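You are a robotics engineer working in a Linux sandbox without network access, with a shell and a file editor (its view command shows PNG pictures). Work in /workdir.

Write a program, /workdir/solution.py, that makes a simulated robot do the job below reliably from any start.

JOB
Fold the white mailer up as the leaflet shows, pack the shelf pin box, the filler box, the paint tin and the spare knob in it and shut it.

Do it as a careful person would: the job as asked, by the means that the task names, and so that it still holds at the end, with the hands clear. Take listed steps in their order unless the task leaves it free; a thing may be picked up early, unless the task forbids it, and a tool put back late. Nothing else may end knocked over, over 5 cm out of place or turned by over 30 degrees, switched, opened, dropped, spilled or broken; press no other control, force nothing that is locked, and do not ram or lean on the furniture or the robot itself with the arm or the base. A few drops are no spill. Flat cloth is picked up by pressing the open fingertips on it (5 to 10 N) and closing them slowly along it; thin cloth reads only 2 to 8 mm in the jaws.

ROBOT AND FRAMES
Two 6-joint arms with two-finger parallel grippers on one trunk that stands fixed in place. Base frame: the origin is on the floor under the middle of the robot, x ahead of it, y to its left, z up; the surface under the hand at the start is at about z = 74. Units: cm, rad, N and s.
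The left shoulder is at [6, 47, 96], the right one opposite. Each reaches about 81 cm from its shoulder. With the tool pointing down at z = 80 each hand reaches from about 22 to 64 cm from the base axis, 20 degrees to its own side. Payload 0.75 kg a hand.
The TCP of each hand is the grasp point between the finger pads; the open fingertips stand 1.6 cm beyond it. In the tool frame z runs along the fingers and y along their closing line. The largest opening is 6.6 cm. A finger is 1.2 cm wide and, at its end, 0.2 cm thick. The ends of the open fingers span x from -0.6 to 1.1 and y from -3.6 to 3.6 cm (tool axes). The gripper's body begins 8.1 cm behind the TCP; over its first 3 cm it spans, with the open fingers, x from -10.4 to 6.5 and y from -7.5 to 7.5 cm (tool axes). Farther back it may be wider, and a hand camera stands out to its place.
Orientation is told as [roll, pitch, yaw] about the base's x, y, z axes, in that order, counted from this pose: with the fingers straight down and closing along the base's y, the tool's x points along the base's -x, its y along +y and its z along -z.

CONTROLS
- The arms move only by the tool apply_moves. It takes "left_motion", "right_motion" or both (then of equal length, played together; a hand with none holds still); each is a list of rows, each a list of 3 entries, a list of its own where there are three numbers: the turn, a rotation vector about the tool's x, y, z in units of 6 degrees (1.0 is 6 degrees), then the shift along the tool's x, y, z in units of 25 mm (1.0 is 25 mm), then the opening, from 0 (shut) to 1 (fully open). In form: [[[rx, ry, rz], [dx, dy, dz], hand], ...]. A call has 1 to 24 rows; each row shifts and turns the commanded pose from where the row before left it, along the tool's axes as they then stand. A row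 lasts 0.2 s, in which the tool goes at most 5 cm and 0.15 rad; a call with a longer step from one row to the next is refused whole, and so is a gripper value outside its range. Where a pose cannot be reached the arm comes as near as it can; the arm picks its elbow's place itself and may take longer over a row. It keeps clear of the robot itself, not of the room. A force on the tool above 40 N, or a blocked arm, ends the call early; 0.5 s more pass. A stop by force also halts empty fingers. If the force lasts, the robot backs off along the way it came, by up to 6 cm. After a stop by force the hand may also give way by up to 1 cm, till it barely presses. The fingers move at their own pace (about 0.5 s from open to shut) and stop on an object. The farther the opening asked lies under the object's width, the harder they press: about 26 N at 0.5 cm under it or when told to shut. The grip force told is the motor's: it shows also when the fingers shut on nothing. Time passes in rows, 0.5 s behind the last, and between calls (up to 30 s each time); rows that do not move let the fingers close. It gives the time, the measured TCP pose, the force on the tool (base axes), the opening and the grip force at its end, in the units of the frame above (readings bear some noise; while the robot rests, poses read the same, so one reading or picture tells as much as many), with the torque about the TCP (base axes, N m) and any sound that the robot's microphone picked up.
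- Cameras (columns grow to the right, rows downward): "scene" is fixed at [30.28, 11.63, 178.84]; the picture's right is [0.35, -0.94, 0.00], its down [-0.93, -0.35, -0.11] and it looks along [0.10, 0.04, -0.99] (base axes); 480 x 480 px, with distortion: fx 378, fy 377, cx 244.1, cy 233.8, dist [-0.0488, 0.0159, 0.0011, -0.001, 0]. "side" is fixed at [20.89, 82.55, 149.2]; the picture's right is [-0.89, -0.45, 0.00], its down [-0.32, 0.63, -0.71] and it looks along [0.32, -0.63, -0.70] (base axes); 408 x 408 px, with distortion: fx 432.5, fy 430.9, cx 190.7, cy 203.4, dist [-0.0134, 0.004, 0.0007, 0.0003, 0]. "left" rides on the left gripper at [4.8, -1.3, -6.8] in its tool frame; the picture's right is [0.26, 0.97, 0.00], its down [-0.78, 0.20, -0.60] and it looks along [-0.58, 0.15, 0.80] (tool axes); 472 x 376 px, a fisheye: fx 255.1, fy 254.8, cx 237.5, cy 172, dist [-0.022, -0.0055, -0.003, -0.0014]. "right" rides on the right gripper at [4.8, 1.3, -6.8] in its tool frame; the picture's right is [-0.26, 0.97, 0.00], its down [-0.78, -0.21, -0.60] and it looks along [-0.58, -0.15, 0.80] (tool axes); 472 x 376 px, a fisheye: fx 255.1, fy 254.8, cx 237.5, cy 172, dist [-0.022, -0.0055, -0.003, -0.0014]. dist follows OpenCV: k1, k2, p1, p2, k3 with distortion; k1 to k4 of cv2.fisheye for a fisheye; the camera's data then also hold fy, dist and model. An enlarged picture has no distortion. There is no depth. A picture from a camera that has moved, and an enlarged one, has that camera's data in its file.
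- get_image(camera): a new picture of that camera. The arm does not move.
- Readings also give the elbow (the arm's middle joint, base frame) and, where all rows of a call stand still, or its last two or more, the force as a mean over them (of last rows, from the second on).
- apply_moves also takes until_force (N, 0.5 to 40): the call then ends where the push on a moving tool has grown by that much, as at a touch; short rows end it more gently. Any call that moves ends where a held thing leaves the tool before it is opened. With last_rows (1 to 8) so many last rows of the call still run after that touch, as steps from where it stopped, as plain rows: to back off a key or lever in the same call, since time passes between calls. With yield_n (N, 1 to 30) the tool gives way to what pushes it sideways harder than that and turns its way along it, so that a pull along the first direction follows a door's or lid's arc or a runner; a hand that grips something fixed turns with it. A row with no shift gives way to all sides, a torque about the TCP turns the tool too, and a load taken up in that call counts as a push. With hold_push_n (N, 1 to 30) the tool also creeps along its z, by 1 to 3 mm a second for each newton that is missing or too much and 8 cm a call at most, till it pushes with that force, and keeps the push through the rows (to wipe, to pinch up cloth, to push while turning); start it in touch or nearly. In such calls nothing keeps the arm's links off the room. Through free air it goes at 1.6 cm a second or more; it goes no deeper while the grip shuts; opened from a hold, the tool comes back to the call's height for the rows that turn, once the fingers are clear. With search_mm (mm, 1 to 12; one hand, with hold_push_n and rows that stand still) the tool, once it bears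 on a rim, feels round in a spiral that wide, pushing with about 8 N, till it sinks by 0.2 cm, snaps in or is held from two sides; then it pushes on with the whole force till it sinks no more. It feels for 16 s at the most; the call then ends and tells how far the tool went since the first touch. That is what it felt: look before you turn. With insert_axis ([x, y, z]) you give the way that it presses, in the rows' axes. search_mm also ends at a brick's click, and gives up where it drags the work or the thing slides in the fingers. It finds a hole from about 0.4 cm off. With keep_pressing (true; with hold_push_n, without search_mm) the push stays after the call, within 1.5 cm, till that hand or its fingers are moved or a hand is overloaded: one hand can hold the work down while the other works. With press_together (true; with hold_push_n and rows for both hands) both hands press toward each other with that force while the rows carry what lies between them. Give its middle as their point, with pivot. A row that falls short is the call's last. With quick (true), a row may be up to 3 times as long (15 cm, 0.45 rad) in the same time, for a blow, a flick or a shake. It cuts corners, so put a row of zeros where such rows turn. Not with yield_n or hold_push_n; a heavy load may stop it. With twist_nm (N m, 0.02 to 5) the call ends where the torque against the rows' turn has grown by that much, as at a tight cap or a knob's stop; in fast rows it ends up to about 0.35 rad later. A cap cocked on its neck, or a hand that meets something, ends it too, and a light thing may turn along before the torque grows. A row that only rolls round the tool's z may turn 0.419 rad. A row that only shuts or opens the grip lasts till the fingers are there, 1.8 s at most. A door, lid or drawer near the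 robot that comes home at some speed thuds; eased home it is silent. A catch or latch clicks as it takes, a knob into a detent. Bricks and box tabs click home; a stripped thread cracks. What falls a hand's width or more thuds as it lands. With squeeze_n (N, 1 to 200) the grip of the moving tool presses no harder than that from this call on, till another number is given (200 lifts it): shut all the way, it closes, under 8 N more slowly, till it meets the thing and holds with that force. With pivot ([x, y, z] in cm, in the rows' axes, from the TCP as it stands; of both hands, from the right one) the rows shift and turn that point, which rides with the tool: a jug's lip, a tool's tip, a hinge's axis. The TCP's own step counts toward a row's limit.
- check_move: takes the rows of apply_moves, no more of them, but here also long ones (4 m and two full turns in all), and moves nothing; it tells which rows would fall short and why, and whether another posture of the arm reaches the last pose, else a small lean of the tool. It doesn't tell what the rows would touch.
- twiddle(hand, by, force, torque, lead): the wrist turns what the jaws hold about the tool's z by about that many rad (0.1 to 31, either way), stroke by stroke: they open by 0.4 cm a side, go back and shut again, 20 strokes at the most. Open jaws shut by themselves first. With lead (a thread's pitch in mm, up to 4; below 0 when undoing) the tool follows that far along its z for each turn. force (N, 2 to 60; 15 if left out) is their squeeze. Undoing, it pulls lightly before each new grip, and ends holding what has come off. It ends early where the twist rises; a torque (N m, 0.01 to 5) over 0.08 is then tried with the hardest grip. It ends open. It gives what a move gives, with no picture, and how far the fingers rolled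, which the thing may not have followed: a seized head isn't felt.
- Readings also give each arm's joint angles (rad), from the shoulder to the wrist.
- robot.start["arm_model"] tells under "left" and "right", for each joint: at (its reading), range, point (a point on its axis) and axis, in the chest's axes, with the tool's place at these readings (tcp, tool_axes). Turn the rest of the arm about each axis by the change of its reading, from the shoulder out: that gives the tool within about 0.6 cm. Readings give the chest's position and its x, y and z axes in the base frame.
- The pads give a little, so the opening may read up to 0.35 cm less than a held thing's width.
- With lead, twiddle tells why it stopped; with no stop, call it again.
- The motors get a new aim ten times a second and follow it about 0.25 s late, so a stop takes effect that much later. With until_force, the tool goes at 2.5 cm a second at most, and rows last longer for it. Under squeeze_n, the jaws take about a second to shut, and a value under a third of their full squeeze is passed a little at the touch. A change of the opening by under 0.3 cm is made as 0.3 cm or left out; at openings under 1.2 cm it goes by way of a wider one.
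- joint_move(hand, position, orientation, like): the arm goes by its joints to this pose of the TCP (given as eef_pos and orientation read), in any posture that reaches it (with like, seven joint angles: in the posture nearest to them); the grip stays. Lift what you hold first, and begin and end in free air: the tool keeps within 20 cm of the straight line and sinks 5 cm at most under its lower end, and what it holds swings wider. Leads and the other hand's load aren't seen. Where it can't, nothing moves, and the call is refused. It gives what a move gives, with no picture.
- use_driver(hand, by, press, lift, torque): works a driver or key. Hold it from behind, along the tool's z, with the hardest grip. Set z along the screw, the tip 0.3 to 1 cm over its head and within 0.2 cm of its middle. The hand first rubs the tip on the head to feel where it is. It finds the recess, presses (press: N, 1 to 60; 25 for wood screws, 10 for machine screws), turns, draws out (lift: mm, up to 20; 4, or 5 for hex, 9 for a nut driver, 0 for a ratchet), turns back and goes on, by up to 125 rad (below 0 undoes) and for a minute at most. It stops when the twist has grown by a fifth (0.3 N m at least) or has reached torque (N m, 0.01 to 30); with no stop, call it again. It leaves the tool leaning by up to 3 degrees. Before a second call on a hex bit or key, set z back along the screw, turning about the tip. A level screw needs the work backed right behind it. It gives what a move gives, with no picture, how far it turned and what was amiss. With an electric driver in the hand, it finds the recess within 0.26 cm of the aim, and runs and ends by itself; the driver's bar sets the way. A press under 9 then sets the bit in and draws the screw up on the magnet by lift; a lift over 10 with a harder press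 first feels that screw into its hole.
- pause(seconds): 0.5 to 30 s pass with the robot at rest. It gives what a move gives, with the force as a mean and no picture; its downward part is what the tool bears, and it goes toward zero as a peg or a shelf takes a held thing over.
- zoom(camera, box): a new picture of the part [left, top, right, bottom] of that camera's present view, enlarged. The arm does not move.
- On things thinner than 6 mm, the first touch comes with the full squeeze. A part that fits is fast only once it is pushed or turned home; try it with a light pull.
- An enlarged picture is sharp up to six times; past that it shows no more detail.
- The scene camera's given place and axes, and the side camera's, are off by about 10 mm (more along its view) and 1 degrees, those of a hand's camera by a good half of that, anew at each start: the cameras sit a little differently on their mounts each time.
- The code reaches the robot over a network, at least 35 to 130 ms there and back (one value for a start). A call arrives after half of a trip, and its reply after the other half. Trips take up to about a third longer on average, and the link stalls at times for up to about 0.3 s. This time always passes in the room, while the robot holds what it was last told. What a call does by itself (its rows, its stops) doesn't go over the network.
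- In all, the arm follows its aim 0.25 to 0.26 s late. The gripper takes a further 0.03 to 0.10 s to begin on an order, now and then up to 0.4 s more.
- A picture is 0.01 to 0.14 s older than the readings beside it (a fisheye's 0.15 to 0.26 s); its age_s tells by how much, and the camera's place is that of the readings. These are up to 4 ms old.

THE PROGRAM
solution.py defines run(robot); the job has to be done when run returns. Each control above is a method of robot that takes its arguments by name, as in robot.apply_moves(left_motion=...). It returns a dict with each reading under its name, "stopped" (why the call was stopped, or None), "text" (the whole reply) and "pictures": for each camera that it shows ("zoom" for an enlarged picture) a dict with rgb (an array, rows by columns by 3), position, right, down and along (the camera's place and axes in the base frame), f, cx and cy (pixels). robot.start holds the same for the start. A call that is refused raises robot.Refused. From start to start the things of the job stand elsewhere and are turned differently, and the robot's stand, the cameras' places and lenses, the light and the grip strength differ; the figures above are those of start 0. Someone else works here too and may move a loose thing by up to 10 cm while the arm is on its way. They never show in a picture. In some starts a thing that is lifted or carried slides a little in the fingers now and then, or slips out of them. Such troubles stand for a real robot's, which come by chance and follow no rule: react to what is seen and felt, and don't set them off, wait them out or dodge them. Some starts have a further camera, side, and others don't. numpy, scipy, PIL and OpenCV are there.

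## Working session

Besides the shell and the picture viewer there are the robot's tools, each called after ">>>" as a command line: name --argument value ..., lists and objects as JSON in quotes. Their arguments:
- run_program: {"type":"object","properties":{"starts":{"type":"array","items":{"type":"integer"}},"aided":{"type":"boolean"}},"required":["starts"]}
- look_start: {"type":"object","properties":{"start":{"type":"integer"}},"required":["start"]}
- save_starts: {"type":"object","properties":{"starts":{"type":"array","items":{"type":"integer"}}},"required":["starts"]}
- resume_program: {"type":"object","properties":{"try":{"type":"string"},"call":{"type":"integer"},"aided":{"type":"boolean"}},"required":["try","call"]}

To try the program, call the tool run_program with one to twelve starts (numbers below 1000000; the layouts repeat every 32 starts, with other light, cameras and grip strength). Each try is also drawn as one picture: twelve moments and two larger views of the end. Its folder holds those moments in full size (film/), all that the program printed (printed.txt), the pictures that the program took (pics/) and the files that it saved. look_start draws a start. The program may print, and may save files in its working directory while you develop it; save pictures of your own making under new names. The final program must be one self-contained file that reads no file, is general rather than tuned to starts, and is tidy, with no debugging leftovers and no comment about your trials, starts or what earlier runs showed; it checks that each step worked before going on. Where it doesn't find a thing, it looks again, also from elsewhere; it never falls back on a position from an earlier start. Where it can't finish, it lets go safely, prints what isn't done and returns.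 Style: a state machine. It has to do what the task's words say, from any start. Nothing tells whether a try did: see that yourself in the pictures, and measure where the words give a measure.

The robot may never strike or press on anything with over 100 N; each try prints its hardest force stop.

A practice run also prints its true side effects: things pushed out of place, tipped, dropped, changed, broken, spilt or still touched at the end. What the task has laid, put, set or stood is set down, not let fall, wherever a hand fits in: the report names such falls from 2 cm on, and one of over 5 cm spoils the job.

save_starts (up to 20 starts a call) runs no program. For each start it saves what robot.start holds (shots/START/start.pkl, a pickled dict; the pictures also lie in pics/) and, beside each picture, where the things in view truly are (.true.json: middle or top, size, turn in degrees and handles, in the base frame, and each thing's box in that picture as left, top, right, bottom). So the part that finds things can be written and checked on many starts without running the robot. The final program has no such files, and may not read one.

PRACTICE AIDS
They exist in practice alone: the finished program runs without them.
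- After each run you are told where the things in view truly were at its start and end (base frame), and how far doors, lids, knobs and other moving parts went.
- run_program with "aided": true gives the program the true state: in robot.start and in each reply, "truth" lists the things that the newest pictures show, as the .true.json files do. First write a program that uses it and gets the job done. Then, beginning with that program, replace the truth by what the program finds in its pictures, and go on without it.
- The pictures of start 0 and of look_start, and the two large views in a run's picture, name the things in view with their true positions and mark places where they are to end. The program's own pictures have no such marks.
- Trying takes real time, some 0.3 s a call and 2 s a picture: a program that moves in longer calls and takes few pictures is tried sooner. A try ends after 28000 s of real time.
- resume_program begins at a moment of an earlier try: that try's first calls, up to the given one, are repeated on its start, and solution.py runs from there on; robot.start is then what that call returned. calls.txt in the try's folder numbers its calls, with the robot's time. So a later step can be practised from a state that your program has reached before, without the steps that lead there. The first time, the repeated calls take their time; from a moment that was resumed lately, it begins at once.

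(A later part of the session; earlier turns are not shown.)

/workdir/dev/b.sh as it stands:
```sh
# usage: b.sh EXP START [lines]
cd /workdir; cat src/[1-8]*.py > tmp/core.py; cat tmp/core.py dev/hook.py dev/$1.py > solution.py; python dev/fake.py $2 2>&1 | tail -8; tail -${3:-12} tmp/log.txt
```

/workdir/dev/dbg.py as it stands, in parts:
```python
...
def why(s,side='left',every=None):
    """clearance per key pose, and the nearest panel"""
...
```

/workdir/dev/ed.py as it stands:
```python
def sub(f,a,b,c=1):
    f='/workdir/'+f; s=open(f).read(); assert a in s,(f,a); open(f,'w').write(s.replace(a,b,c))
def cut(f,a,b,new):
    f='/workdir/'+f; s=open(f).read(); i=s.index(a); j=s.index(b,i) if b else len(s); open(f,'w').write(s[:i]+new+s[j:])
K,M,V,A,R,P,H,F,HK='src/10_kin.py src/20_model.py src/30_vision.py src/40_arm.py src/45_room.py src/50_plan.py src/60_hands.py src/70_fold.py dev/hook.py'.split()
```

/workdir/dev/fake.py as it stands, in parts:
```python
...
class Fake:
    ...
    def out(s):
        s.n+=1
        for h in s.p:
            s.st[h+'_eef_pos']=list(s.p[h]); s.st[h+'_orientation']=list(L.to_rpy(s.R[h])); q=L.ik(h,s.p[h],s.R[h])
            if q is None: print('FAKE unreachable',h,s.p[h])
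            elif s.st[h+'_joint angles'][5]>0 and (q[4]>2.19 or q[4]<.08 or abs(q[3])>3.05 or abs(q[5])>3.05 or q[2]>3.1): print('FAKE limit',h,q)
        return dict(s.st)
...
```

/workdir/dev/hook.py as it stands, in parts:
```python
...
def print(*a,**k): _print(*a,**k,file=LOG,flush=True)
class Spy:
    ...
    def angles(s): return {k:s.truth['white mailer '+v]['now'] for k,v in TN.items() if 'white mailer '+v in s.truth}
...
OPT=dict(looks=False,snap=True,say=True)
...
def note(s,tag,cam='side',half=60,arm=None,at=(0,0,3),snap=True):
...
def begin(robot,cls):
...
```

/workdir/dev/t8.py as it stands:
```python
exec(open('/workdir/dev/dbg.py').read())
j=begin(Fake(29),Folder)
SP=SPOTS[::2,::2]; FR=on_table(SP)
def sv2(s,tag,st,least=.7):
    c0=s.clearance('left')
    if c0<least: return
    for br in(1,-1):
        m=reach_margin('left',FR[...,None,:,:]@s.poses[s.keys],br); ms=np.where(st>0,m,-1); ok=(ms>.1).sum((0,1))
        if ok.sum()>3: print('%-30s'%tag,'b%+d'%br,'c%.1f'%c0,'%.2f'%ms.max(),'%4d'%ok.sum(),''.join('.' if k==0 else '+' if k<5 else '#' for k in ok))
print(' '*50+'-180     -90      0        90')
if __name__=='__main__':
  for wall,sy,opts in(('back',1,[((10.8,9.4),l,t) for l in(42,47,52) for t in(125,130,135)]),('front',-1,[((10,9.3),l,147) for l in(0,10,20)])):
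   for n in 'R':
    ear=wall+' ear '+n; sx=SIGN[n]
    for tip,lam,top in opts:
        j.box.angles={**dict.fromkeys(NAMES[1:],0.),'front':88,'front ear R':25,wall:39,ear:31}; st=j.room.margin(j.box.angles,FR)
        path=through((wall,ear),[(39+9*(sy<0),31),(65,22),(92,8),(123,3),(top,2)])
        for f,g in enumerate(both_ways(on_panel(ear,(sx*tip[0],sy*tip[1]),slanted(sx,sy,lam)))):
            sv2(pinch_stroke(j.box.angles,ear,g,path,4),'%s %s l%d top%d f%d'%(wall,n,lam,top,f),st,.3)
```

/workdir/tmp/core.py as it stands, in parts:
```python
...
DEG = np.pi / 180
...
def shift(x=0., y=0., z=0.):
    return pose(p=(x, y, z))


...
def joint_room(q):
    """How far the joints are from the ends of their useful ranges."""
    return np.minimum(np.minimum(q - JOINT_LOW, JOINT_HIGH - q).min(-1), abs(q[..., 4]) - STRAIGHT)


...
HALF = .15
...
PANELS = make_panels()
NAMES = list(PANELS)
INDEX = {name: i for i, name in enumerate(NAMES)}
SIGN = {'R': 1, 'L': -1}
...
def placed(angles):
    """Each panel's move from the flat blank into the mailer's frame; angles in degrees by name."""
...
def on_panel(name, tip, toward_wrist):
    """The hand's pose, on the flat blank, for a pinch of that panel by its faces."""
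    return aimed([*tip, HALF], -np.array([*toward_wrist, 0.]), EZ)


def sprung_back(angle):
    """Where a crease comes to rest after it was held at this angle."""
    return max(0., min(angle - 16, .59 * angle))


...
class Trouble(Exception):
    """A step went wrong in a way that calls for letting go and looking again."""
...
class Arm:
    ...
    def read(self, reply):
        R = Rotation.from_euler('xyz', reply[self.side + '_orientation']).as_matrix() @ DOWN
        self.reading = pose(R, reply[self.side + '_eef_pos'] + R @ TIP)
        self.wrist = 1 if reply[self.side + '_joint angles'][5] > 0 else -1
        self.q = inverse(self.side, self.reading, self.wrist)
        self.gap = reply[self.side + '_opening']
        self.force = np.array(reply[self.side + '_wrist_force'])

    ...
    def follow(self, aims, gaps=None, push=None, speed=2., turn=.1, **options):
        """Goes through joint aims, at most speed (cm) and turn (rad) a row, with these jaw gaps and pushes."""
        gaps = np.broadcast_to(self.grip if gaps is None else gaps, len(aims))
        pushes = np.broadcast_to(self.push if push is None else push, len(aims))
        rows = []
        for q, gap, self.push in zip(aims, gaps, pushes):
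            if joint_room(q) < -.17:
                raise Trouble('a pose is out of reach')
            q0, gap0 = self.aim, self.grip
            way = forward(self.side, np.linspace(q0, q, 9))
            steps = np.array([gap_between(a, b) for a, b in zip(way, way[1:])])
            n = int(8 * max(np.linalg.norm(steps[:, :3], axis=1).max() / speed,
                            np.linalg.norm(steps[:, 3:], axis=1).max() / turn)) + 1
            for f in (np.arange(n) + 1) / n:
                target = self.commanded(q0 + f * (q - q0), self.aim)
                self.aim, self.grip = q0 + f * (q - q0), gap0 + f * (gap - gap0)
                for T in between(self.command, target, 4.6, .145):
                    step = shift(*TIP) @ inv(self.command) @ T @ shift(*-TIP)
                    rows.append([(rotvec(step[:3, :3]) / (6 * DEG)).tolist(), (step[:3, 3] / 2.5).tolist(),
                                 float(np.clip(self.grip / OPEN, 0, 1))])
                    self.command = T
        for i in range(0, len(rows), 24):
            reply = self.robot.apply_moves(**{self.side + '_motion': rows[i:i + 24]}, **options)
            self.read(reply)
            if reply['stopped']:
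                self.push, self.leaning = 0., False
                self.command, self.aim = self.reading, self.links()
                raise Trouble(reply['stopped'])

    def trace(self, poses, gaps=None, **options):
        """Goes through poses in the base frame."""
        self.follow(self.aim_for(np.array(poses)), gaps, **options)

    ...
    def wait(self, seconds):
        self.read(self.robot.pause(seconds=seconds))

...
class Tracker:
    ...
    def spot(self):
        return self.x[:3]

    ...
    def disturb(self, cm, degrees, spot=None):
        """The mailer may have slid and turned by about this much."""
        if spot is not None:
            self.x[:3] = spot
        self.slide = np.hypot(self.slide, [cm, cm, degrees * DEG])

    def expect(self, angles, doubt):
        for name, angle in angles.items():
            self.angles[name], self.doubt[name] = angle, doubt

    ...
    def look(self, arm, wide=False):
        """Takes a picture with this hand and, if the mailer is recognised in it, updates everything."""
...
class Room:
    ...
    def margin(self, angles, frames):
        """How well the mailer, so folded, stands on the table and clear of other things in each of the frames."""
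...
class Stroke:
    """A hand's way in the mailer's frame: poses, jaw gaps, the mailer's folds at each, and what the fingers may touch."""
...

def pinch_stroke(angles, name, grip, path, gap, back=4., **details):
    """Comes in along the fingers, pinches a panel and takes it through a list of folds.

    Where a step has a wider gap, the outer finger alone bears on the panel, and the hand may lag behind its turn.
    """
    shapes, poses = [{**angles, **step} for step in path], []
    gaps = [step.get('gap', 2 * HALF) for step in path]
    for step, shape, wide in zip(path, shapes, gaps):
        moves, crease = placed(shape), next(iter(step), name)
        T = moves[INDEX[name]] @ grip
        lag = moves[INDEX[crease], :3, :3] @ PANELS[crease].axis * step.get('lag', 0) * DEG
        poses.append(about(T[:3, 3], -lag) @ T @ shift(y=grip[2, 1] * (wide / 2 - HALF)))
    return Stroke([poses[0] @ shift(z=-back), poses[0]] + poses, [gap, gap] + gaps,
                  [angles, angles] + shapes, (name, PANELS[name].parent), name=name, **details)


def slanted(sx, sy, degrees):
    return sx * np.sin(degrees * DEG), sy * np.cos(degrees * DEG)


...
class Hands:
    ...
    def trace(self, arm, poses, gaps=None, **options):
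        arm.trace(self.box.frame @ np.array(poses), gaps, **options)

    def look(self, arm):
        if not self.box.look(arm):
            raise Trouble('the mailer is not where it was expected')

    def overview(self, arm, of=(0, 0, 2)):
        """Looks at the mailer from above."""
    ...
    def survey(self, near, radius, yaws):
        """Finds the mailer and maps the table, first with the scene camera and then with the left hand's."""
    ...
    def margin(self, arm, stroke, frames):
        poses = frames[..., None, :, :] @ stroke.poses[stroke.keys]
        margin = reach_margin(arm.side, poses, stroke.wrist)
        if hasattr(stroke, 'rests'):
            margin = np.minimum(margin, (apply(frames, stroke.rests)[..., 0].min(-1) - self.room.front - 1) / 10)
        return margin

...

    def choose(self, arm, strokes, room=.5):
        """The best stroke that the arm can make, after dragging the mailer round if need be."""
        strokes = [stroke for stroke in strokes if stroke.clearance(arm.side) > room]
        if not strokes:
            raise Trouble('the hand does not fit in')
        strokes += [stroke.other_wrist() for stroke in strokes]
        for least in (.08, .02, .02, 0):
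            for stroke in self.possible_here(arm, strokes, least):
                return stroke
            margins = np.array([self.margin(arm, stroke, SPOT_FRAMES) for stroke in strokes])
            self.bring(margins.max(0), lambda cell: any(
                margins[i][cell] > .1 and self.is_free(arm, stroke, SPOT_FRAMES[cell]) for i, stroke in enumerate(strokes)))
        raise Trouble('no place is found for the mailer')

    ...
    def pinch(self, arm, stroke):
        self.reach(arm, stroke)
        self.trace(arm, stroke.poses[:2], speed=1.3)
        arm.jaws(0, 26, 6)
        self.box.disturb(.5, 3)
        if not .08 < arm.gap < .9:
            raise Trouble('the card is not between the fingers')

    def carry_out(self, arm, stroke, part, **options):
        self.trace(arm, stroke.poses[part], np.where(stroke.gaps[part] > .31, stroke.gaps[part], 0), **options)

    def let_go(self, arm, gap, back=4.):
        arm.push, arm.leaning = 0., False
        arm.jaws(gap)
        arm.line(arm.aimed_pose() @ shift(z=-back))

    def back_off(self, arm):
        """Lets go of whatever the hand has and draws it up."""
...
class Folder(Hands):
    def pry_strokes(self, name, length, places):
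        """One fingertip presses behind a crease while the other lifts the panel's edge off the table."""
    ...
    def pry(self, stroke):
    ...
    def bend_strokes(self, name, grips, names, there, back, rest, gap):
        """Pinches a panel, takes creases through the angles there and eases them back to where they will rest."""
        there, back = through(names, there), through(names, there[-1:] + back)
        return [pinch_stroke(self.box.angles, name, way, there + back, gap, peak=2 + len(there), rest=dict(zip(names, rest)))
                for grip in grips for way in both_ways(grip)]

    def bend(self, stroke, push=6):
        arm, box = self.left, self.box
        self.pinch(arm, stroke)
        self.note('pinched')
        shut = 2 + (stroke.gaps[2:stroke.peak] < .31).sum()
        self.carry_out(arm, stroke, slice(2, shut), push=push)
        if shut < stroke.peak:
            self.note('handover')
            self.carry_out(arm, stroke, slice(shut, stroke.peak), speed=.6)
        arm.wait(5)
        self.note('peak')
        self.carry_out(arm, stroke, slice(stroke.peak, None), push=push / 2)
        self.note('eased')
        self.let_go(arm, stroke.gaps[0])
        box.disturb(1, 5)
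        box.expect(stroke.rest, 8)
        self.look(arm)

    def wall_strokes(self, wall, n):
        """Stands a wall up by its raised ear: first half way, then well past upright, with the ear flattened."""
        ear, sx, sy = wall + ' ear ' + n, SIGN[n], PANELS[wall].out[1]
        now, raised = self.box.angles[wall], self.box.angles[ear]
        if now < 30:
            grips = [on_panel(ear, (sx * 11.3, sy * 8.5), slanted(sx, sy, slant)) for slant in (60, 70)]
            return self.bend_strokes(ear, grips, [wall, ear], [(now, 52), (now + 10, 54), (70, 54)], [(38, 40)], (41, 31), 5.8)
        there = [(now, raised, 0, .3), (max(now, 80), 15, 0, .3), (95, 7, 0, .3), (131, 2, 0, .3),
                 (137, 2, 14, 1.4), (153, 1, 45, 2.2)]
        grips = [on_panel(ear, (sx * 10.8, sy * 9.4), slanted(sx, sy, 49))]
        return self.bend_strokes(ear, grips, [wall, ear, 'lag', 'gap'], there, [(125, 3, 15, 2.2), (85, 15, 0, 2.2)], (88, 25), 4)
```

```bash
cd /workdir
python - <<'EOF'
exec(open('/workdir/dev/ed.py').read())
cut(H,'def pinch_stroke(','def slanted(','''def pinch_stroke(angles, name, grip, path, gap, back=4., **details):
    """Comes in along the fingers, pinches a panel and takes it through a list of folds."""
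    shapes = [{**angles, **step} for step in path]
    poses = [placed(shape)[INDEX[name]] @ grip for shape in shapes]
    return Stroke([poses[0] @ shift(z=-back), poses[0]] + poses, [gap, gap] + [2 * HALF] * len(poses),
                  [angles, angles] + shapes, (name, PANELS[name].parent), name=name, **details)


''')
cut(H,'    def carry_out(','    def let_go(','')
cut(F,'    def bend(self',None,'''    def bend(self, stroke, push=6):
        arm, box = self.left, self.box
        self.pinch(arm, stroke)
        self.note('pinched', snap=False)
        self.trace(arm, stroke.poses[2:stroke.peak], 0, push=push)
        arm.wait(6)
        self.note('peak')
        self.trace(arm, stroke.poses[stroke.peak:], 0, push=push / 2)
        self.let_go(arm, stroke.gaps[0])
        box.disturb(1, 5)
        box.expect(stroke.rest, 8)
        self.look(arm)

    def wall_strokes(self, wall, n):
        """Stands a wall up by its raised ear: first half way, then well past upright, with the ear flattened."""
        ear, sx, sy = wall + ' ear ' + n, SIGN[n], PANELS[wall].out[1]
        now, raised = self.box.angles[wall], self.box.angles[ear]
        if now < 30:
            grips = [on_panel(ear, (sx * 11.3, sy * 8.5), slanted(sx, sy, slant)) for slant in (60, 70)]
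            return self.bend_strokes(ear, grips, [wall, ear], [(now, 52), (now + 10, 54), (70, 54)], [(38, 40)], (41, 31), 5.8)
        top, tip, slants = (147, (10.2, 9.3), (0, 20)) if wall == 'front' else (140, (11.2, 9.4), (40,))
        there = [(max(now, 48), min(raised, 14)), (max(now, 65) + 5, 5), (max(now + 10, 92), 2), (top, 1)]
        grips = [on_panel(ear, (sx * tip[0], sy * tip[1]), slanted(sx, sy, slant)) for slant in slants]
        return self.bend_strokes(ear, grips, [wall, ear], there, [(86, 6)], (sprung_back(top), raised / 2), 5)

    def ear_strokes(self, wall, n):
        """Turns an ear in: a front one from above, a back one from under the lid's wing."""
        ear, sx, sy = wall + ' ear ' + n, SIGN[n], PANELS[wall].out[1]
        top, slant = (144, 0) if wall == 'front' else (136, 40)
        stands = self.box.angles[wall]
        grips = [on_panel(ear, (sx * 11.8, sy * 9.2), slanted(sx, sy, slant))]
        there = [(self.box.angles[ear] + 3, stands), (top, stands + 2)]
        return self.bend_strokes(ear, grips, [ear, wall], there, [(86, stands)], (sprung_back(top), stands), 3)
''')
sub(H,'def choose(self, arm, strokes, room=.5)','def choose(self, arm, strokes, room=.1)')
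EOF
cat > dev/e2.py <<'EOF'
def guarded(j,names,f):
    try: f()
    except Trouble as t:
        print('TROUBLE',t); j.note('trouble'); j.back_off(j.left); j.box.disturb(3,10); j.box.expect({k:j.box.angles[k] for k in names},25); j.overview(j.left)
def walls(j):
    A=lambda k:j.box.angles[k]
    for wall in('front','back'):
        for k in range(9):
            if A(wall)>78: break
            n=max('LR',key=lambda n:A(wall+' ear '+n)); ear=wall+' ear '+n
            def f():
                if A(ear)<20 and A(wall)<30:
                    S=[s for m in(n if A(ear)>3 else 'LR') for s in j.pry_strokes(wall+' ear '+m,5.05,(7.8*PANELS[wall].out[1],))]
                    s=j.choose(j.left,S); print('pry',s.name); j.pry(s)
                else: s=j.choose(j.left,j.wall_strokes(wall,n)); print('bend',ear,s.wrist); j.bend(s)
            guarded(j,(wall,ear),f)
        else: raise SystemExit('wall failed')
def ears(j,n):
    for wall in('back','front'):
        ear=wall+' ear '+n
        for k in range(3):
            if j.box.angles[ear]>73: break
            def f(): s=j.choose(j.left,j.ear_strokes(wall,n)); print('ear',ear,s.wrist); j.bend(s,4)
            guarded(j,(wall,ear),f)
        else: raise SystemExit('ear failed')
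def run(robot):
    j=begin(robot,Folder); walls(j); ears(j,'R'); ears(j,'L'); OPT['looks']=True; j.overview(j.left)
EOF
NOW='{"front wall":63,"back wall":66,"left front ear":18,"left back ear":18}' AT='[55,63,67]' sh dev/b.sh e2 29 30
```

```text
    print('TROUBLE',t); j.note('trouble'); j.back_off(j.left); j.box.disturb(3,10); j.box.expect({k:j.box.angles[k] for k in names},25); j.overview(j.left)
                                                                                                                                         ~~~~~~~~~~^^^^^^^^
  File "/workdir/solution.py", line 1051, in overview
    self.travel(arm, poses[i], OPEN, 1)
    ~~~~~~~~~~~^^^^^^^^^^^^^^^^^^^^^^^^
  File "/workdir/solution.py", line 1028, in travel
    raise Trouble('the %s hand did not arrive' % arm.side)
<run_path>.Trouble: the left hand did not arrive
begin TRUE [55, 63, 74.1] 67 F=63 B=66 feL=18
TROUBLE the hand does not fit in
TROUBLE the hand does not fit in
TROUBLE the hand does not fit in
TROUBLE the hand does not fit in
TROUBLE the hand does not fit in
TROUBLE the hand does not fit in
While backing off: a pose is out of reach
```

```bash
cd /workdir && cat > dev/t13.py <<'EOF'
__name__='x'
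exec(open('/workdir/dev/t8.py').read())
base={**dict.fromkeys(NAMES[1:],0.)}
for wall,n,A in (('front','L',{'front':63,'back':66,'front ear L':18}),('front','L',{'front':36,'front ear L':31}),('back','L',{'front':86,'back':66,'back ear L':18}),('back','L',{'front':86,'back':36,'back ear L':31})):
    j.box.angles={**base,**A}; st=j.room.margin(j.box.angles,FR)
    for s in j.wall_strokes(wall,n):
        print(' '.join(why(s).split()[::2])); sv2(s,str(A)[:28],st,-.5)
EOF
python dev/t13.py 2>&1 | cut -c1-170
```

```text
begin TRUE [46.4, 25.6, 74.1] -66 
                                                  -180     -90      0        90
0:8.4f:oL 5:4.2f:oL 9:4.2f:oL 14:-0.6b:L 18:-2.9b:wL 23:-0.6b:wL 28:4.2f:oL
0:8.4f:oL 5:4.2f:oL 9:4.2f:oL 14:-0.6b:wL 18:-2.9b:wL 23:-0.7b:wL 28:4.2f:oL
0:7.9f:oL 5:4.0f:oL 9:4.0f:oL 14:-0.6b:wL 18:-2.1b:wL 23:-0.7b:wL 28:4.0f:oL
0:7.9f:oL 5:4.0f:oL 9:4.0f:oL 14:0.2b:wL 18:-0.8b:wL 23:0.0b:wL 28:4.0f:oL
0:8.2table 5:4.2f:oL 10:4.2f:oL 15:3.6f:oL 20:0.9b:beL 25:3.4f:oL 30:4.2f:oL
{'front': 36, 'front ear L':   b+1 c0.9 0.43  203 ..............#########++...........
0:8.4table 5:4.2f:oL 10:4.2f:oL 15:3.6f:oL 20:0.9b:beL 25:3.4f:oL 30:4.2f:oL
{'front': 36, 'front ear L':   b+1 c0.9 0.25   34 ###+.............................++#
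0:7.9f:oL 5:4.0f:oL 10:4.1f:oL 15:3.4f:oL 20:0.5table 25:3.2f:oL 30:4.0f:oL
0:7.9f:oL 5:4.0f:oL 10:4.1f:oL 15:3.4f:oL 20:0.3table 25:3.2f:oL 30:4.0f:oL
0:3.2f:wL 4:-0.4b:wL 9:-0.3b:wL 13:-0.3b:wL 17:-0.2b:wL 22:-0.4b:wL 26:-0.4b:wL
{'front': 86, 'back': 66, 'b   b+1 c-0.4 0.39  221 .......#######++......#######+......
0:3.0f:wL 4:1.0f:wL 9:1.1f:wL 13:1.2f:wL 17:0.9table 22:1.1f:wL 26:1.0f:wL
{'front': 86, 'back': 66, 'b   b-1 c0.9 0.38  170 .......########+++....###++.........
0:3.0f:wL 5:-0.4b:wL 9:-0.4b:wL 14:-0.3b:wL 18:-0.2b:wL 23:-0.3b:wL 28:-0.4b:wL
{'front': 86, 'back': 36, 'b   b+1 c-0.4 0.27   77 ........#####+.+......+++#++++......
0:2.8f:wL 5:0.9f:wL 9:1.1f:wL 14:1.2f:wL 18:1.2f:wL 23:1.1f:wL 28:1.0f:wL
{'front': 86, 'back': 36, 'b   b-1 c0.9 0.26   49 .........+####.+++....+#++..........
```

```bash
cd /workdir && python - <<'EOF'
exec(open('/workdir/dev/ed.py').read())
sub(A,'''        rows = []
        for q, gap, self.push in zip(aims, gaps, pushes):
            if joint_room(q) < -.17:
                raise Trouble('a pose is out of reach')
''','''        if joint_room(np.array(aims)).min() < -.17:
            raise Trouble('a pose is out of reach')
        rows = []
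        for q, gap, self.push in zip(aims, gaps, pushes):
''')
cut(F,"        top, tip, slants =","        there = [(max(now, 48)","""        steep = wall == 'front' and self.box.angles['back'] < 30
        top, ways = (147, [(10.2, 9.3, 0), (10.2, 9.3, 15)]) if steep else (140, [(11.2, 9.4, 40), (11.8, 9.1, 40)])
""")
sub(F,"grips = [on_panel(ear, (sx * tip[0], sy * tip[1]), slanted(sx, sy, slant)) for slant in slants]","grips = [on_panel(ear, (sx * x, sy * y), slanted(sx, sy, slant)) for x, y, slant in ways]")
EOF
NOW='{"front wall":63,"back wall":66,"left front ear":18,"left back ear":18}' AT='[55,63,67]' sh dev/b.sh e2 29 30
```

```text
FAKE ok 82 calls 131.40000000000109
begin TRUE [55, 63, 74.1] 67 F=63 B=66 feL=18
bend front ear L 1
bend back ear L -1
drag by front to [ 46.  54. 100.]
ear back ear R 1
ear front ear R 1
drag by front to [58. 50. 30.]
ear back ear L 1
ear front ear L 1
```

>>> resume_program --try "037_start29" --call 278 --aided true

```text
start 29: the program crashed; ended at 525 s after 15 calls; force stops 0; side effects: none; picture: runs/038_start29/film.png
truly, at the start (base frame, cm): white mailer middle [46.4, 25.6, 74.1], turned -66.0 degrees; shelf pin box middle [46.0, -19.1, 75.4], turned 152.0 degrees; white mailer inside top [46.8, 25.8, 74.3], turned -66.0 degrees; filler box middle [39.9, -14.3, 75.3], turned -125.0 degrees; paint tin middle [51.1, -10.9, 75.5], turned 148.0 degrees; spare knob middle [44.9, -6.6, 75.5], turned 148.0 degrees; white mailer front wall middle [38.9, 22.2, 74.1], turned to 0.0 degrees (shut 90.0, open 0.0); white mailer right front ear middle [43.4, 12.3, 74.1], turned to -0.0 degrees (shut 90.0, open 0.0); white mailer right outer wall middle [51.3, 14.9, 74.1], turned to -0.0 degrees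 (shut 90.0, open 0.0); white mailer left front ear middle [34.5, 32.1, 74.1], turned to -0.0 degrees (shut 90.0, open 0.0); white mailer right wall top middle [52.6, 11.9, 74.1], turned to 0.0 degrees (shut 90.0, open 0.0); white mailer left outer wall middle [41.6, 36.3, 74.1], turned to -0.0 degrees (shut 90.0, open 0.0); white mailer back wall middle [54.0, 29.0, 74.1], turned to -0.0 degrees (shut 90.0, open 0.0); white mailer right inner wall middle [53.9, 9.0, 74.1], turned to 0.0 degrees (shut 90.0, open 0.0); white mailer right back ear middle [58.3, 19.1, 74.1], turned to 0.0 degrees (shut 90.0, open 0.0); shallow blue tray middle [45.4, -13.0, 74.7], turned 148.0 degrees
truly, at the end (base frame, cm): white mailer middle [55.3, 62.9, 74.1], turned 67.0 degrees; shelf pin box middle [46.0, -19.1, 75.4], turned 152.0 degrees; white mailer inside top [54.9, 63.1, 74.3], turned 67.0 degrees; filler box middle [39.9, -14.3, 75.3], turned -125.0 degrees; paint tin middle [51.1, -10.9, 75.5], turned 148.0 degrees; spare knob middle [44.9, -6.6, 75.5], turned 148.0 degrees; white mailer left lid wing middle [42.4, 57.8, 84.3], turned to 0.7 degrees (shut 90.0, open 0.0); white mailer left front ear middle [56.6, 50.6, 76.9], turned to 14.4 degrees (shut 90.0, open 0.0); white mailer lid middle [46.3, 66.8, 84.3], turned to -0.2 degrees (shut 90.0, open 0.0); white mailer left back ear middle [45.8, 55.4, 77.0], turned to 20.4 degrees (shut 90.0, open 0.0); white mailer front wall middle [61.4, 60.3, 76.7], turned to 63.3 degrees (shut 90.0, open 0.0); white mailer tuck flap middle [43.4, 68.1, 91.4], turned to -0.0 degrees (shut 90.0, open 0.0); white mailer left outer wall middle [50.6, 52.1, 74.2], turned to 0.0 degrees (shut 90.0, open 0.0); white mailer left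 wall top middle [49.3, 49.2, 74.2], turned to 1.0 degrees (shut 90.0, open 0.0); white mailer back wall middle [49.3, 65.5, 76.8], turned to 66.5 degrees (shut 90.0, open 0.0); white mailer left inner wall middle [48.1, 46.2, 74.2], turned to 0.5 degrees (shut 90.0, open 0.0)
truly, parts that move: white mailer front wall turns from 90 (shut) to 0 (open) degrees: 0 at the start, 0 to 132.1 on the way, 63.3 at the end; white mailer right front ear turns from 90 (shut) to 0 (open) degrees: -0 at the start, -0.1 to 0.5 on the way, -0.1 at the end; white mailer right outer wall turns from 90 (shut) to 0 (open) degrees: -0 at the start, -0 to 0.8 on the way, 0.7 at the end; white mailer left front ear turns from 90 (shut) to 0 (open) degrees: -0 at the start, -0 to 57.1 on the way, 14.4 at the end; white mailer right wall top turns from 90 (shut) to 0 (open) degrees: 0 at the start, 0 to 0 on the way, 0 at the end; white mailer left outer wall turns from 90 (shut) to 0 (open) degrees: -0 at the start, -3.2 to 1.1 on the way, 0 at the end; white mailer back wall turns from 90 (shut) to 0 (open) degrees: -0 at the start, -0.1 to 132.4 on the way, 66.5 at the end; white mailer right inner wall turns from 90 (shut) to 0 (open) degrees: 0 at the start, 0 to 0 on the way, 0 at the end
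Traceback (most recent call last):
  File "solution.py", line 1406, in run
    j=begin(robot,Folder); walls(j); ears(j,'R'); ears(j,'L'); OPT['looks']=True; j.overview(j.left)
  File "solution.py", line 1378, in begin
    else: j.survey(np.array([46,28]),32,np.arange(-180,180,5)*DEG)
          ~~~~~~~~^^^^^^^^^^^^^^^^^^^^^^^^^^^^^^^^^^^^^^^^^^^^^^^^
  File "solution.py", line 1070, in survey
    self.overview(self.left)
    ~~~~~~~~~~~~~^^^^^^^^^^^
  File "solution.py", line 1054, in overview
    raise Trouble('the mailer is not where it was expected')
<run_path>.Trouble: the mailer is not where it was expected
```

```bash
cd /workdir; ls runs | tail -3; cat runs/038_start29/log.txt | cut -c1-220; ls runs/038_start29
```

```text
036_start7
037_start29
038_start29
begin TRUE [55.3, 62.9, 74.1] 67 F=63 B=66 feL=14 beL=20
  look11 FAIL 0.04/10 est [43.  61.5] -55 F=63 B=66 feL=14 beL=20 TRUE [55.3, 62.9, 74.1] 67 F=63 B=66 feL=14 beL=20
  look13 FAIL 0.03/8 est [43.  61.5] -55 F=63 B=66 feL=14 beL=20 TRUE [55.3, 62.9, 74.1] 67 F=63? B=66 feL=14 beL=20
  look15 FAIL 0.06/14 est [43.  61.5] -55 F=63 B=66 feL=14 beL=20 TRUE [55.3, 62.9, 74.1] 67 F=63 B=66 feL=14 beL=20
calls.txt
film
film.png
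log.txt
m.png
pics
printed.txt
solution.py
```

```bash
cd /workdir && python - <<'EOF'
exec(open('/workdir/dev/ed.py').read())
sub(HK,"    else: j.survey(","    elif max(j.box.angles.values())>1.5: j.survey(r.spot(),9,r.spot()[2]+np.arange(-5,6,5)*DEG)\n    else: j.survey(")
EOF
NOW='{"front wall":63,"back wall":66,"left front ear":18,"left back ear":18}' AT='[55,63,67]' sh dev/b.sh e2 29 3
```

```text
FAKE ok 82 calls 131.40000000000109
drag by front to [58. 50. 30.]
ear back ear L 1
ear front ear L 1
```

>>> resume_program --try "037_start29" --call 278 --aided true

```text
start 29: the program crashed; ended at 784 s after 122 calls; force stops 0; side effects: none; picture: runs/039_start29/film.png
truly, at the start (base frame, cm): white mailer middle [46.4, 25.6, 74.1], turned -66.0 degrees; shelf pin box middle [46.0, -19.1, 75.4], turned 152.0 degrees; white mailer inside top [46.8, 25.8, 74.3], turned -66.0 degrees; filler box middle [39.9, -14.3, 75.3], turned -125.0 degrees; paint tin middle [51.1, -10.9, 75.5], turned 148.0 degrees; spare knob middle [44.9, -6.6, 75.5], turned 148.0 degrees; white mailer front wall middle [38.9, 22.2, 74.1], turned to 0.0 degrees (shut 90.0, open 0.0); white mailer right front ear middle [43.4, 12.3, 74.1], turned to -0.0 degrees (shut 90.0, open 0.0); white mailer right outer wall middle [51.3, 14.9, 74.1], turned to -0.0 degrees (shut 90.0, open 0.0); white mailer left front ear middle [34.5, 32.1, 74.1], turned to -0.0 degrees (shut 90.0, open 0.0); white mailer right wall top middle [52.6, 11.9, 74.1], turned to 0.0 degrees (shut 90.0, open 0.0); white mailer left outer wall middle [41.6, 36.3, 74.1], turned to -0.0 degrees (shut 90.0, open 0.0); white mailer back wall middle [54.0, 29.0, 74.1], turned to -0.0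 degrees (shut 90.0, open 0.0); white mailer right inner wall middle [53.9, 9.0, 74.1], turned to 0.0 degrees (shut 90.0, open 0.0); white mailer right back ear middle [58.3, 19.1, 74.1], turned to 0.0 degrees (shut 90.0, open 0.0); shallow blue tray middle [45.4, -13.0, 74.7], turned 148.0 degrees
truly, at the end (base frame, cm): white mailer middle [42.6, 53.7, 74.1], turned 75.0 degrees; shelf pin box middle [46.0, -19.1, 75.4], turned 152.0 degrees; white mailer inside top [42.2, 53.8, 74.3], turned 75.0 degrees; filler box middle [39.9, -14.3, 75.3], turned -125.0 degrees; paint tin middle [51.1, -10.9, 75.5], turned 148.0 degrees; spare knob middle [44.9, -6.6, 75.5], turned 148.0 degrees; white mailer front wall middle [48.5, 52.1, 77.0], turned to 77.5 degrees (shut 90.0, open 0.0); white mailer lid middle [35.3, 55.6, 85.0], turned to -0.5 degrees (shut 90.0, open 0.0); white mailer tuck flap middle [33.7, 56.0, 92.6], turned to -0.0 degrees (shut 90.0, open 0.0); white mailer right front ear middle [51.2, 62.6, 76.8], turned to -1.4 degrees (shut 90.0, open 0.0); white mailer right lid wing middle [37.8, 65.1, 85.0], turned to 1.2 degrees (shut 90.0, open 0.0); white mailer left front ear middle [45.3, 41.8, 76.9], turned to 9.2 degrees (shut 90.0, open 0.0); white mailer right back ear middle [41.3, 64.0, 77.3], turned to 60.3 degrees (shut 90.0, open 0.0); white mailer back wall middle [36.9, 55.2, 77.0], turned to 78.8 degrees (shut 90.0, open 0.0); white mailer left lid wing middle [32.8, 46.1, 85.0], turned to 0.7 degrees (shut 90.0, open 0.0); white mailer right outer wall middle [45.6, 65.0, 74.2], turned to 0.5 degrees (shut 90.0, open 0.0)
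truly, parts that move: white mailer front wall turns from 90 (shut) to 0 (open) degrees: 0 at the start, 0 to 136.3 on the way, 77.5 at the end; white mailer right front ear turns from 90 (shut) to 0 (open) degrees: -0 at the start, -1.9 to -0 on the way, -1.4 at the end; white mailer right outer wall turns from 90 (shut) to 0 (open) degrees: -0 at the start, -0 to 0.5 on the way, 0.5 at the end; white mailer left front ear turns from 90 (shut) to 0 (open) degrees: -0 at the start, -1.1 to 14.4 on the way, 9.2 at the end; white mailer right wall top turns from 90 (shut) to 0 (open) degrees: 0 at the start, 0 to 0.4 on the way, 0.4 at the end; white mailer left outer wall turns from 90 (shut) to 0 (open) degrees: -0 at the start, -0 to 1.2 on the way, 0.4 at the end; white mailer back wall turns from 90 (shut) to 0 (open) degrees: -0 at the start, -0 to 136.9 on the way, 78.8 at the end; white mailer right inner wall turns from 90 (shut) to 0 (open) degrees: 0 at the start, 0 to 0.3 on the way, 0.3 at the end
ear failed
```

```bash
cd /workdir && cat runs/039_start29/log.txt | cut -c1-200
```

```text
begin TRUE [55.3, 62.9, 74.1] 67 F=63 B=66 feL=14 beL=20
  look12  0.67/144 est [54.9 62.5] 68 F=64 B=67 feL=15 beL=20 TRUE [55.3, 62.9, 74.1] 67 F=63 B=66 feL=14 beL=20
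bend front ear L 1
  look15  0.73/76 est [55.  62.4] 67 F=63 B=67 feL=15 beL=20 TRUE [55.3, 62.9, 74.1] 67 F=63 B=66 feL=14 beL=20
  pinched@18 gap 0.20 Fz 3 TRUE [55.1, 63.1, 74.2] 66 tilt 1 F=63 B=65 feL=13 beL=20
  peak@21 gap 0.24 Fz 14 TRUE [53.6, 63.0, 74.2] 70 tilt 1 F=136 B=65 beL=20 feR=-2
  look25  0.75/108 est [54.7 62.3] 66 F=80 B=66 feL=9 beL=20 TRUE [54.7, 62.9, 74.2] 66 F=80 B=64 feL=9 beL=20
bend back ear L -1
  look30  0.71/138 est [54.6 62.3] 66 F=80 B=65 feL=9 beL=20 TRUE [54.7, 62.9, 74.2] 66 F=80 B=64 feL=9 beL=20
  pinched@33 gap 0.20 Fz 2 TRUE [54.7, 62.9, 74.2] 66 F=80 B=65 feL=9 beL=15
  peak@36 gap 0.22 Fz 20 TRUE [54.4, 63.0, 74.3] 67 tilt 1 F=80 B=137 feL=9
  look40  0.64/103 est [54.3 62.6] 68 F=80 B=78 feL=9 beL=10 TRUE [54.3, 63.1, 74.1] 68 F=80 B=79 feL=9 beL=9
drag by front to [ 46.  58. 100.]
  look46 FAIL 0.54/47 est [54.3 62.6] 68 F=80 B=78 feL=9 beL=10 TRUE [54.3, 63.1, 74.1] 68 F=80 B=79 feL=9 beL=9
TROUBLE the mailer is not where it was expected
  trouble@47 gap 3.98 Fz 1 TRUE [54.3, 63.1, 74.1] 68 F=80 B=79 feL=9 beL=9
  look56  0.60/80 est [54.1 62.1] 68 F=80 B=80 feL=9 beL=8 TRUE [54.3, 63.1, 74.1] 68 F=80 B=79 feL=9 beL=9?
drag by front to [ 46.  56. 100.]
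  look58  0.69/81 est [54.1 62.2] 69 F=80 B=79 feL=9 beL=8 TRUE [54.3, 63.1, 74.1] 68 F=80 B=79 feL=9 beL=9
  look64  0.78/79 est [45.9 56. ] 100 F=80 B=79 feL=9 beL=8 TRUE [46.2, 56.7, 74.1] 100 F=78 B=75 feL=9 beL=9
ear back ear R 1
  look67  0.64/93 est [46.2 55.8] 100 F=78 B=76 beR=-2 feL=9 beL=8 TRUE [46.2, 56.7, 74.1] 100 F=78 B=75 feL=9? beL=9?
  pinched@70 gap 0.20 Fz 3 TRUE [46.3, 56.6, 74.2] 98 F=78 B=78 feL=9? beL=9?
  peak@74 gap 0.22 Fz 3 TRUE [42.9, 53.4, 74.2] 77 F=78 B=87 feL=9? beL=9? beR=112
  look78 FAIL 0.11/20 est [46.2 55.8] 100 F=78 B=80 beR=80 feL=9 beL=8 TRUE [42.6, 53.7, 74.1] 75 F=78 B=79 feL=9? beL=9? beR=60
TROUBLE the mailer is not where it was expected
  trouble@79 gap 3.00 Fz 2 TRUE [42.6, 53.7, 74.1] 75 F=78 B=79 feL=9? beL=9? beR=60
  look84  0.69/143 est [43.1 52.6] 75 F=77 B=78 beR=94 feL=9 beL=8 TRUE [42.6, 53.7, 74.1] 75 F=78 B=79 feL=9 beL=9 beR=60
ear front ear R 1
  look86 FAIL 0.51/89 est [43.1 52.6] 75 F=77 B=78 beR=94 feL=9 beL=8 TRUE [42.6, 53.7, 74.1] 75 F=78 B=79 feL=9? beL=9? beR=60
TROUBLE the mailer is not where it was expected
  trouble@87 gap 3.04 Fz 1 TRUE [42.6, 53.7, 74.1] 75 F=78 B=79 feL=9? beL=9? beR=60
  look96  0.55/78 est [42.5 52.9] 75 F=77 B=79 beR=93 feL=9 beL=8 TRUE [42.6, 53.7, 74.1] 75 F=78 B=79 feL=9 beL=9? beR=60
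ear front ear R 1
  look99 FAIL 0.54/94 est [42.5 52.9] 75 F=77 B=79 beR=93 feL=9 beL=8 TRUE [42.6, 53.7, 74.1] 75 F=78 B=79 feL=9? beL=9? beR=60
TROUBLE the mailer is not where it was expected
  trouble@100 gap 3.14 Fz 0 TRUE [42.6, 53.7, 74.1] 75 F=78 B=79 feL=9? beL=9? beR=60
  look109  0.55/76 est [42.5 53. ] 75 F=77 B=79 beR=93 feL=9 beL=9 TRUE [42.6, 53.7, 74.1] 75 F=78 B=79 feL=9 beL=9? beR=60
ear front ear R 1
  look112 FAIL 0.54/90 est [42.5 53. ] 75 F=77 B=79 beR=93 feL=9 beL=9 TRUE [42.6, 53.7, 74.1] 75 F=78 B=79 feL=9? beL=9? beR=60
TROUBLE the mailer is not where it was expected
  trouble@113 gap 2.94 Fz 1 TRUE [42.6, 53.7, 74.1] 75 F=78 B=79 feL=9? beL=9? beR=60
  look122  0.56/80 est [42.6 53.1] 75 F=77 B=79 beR=92 feL=9 beL=9 TRUE [42.6, 53.7, 74.1] 75 F=78 B=79 feL=9 beL=9? beR=60
```

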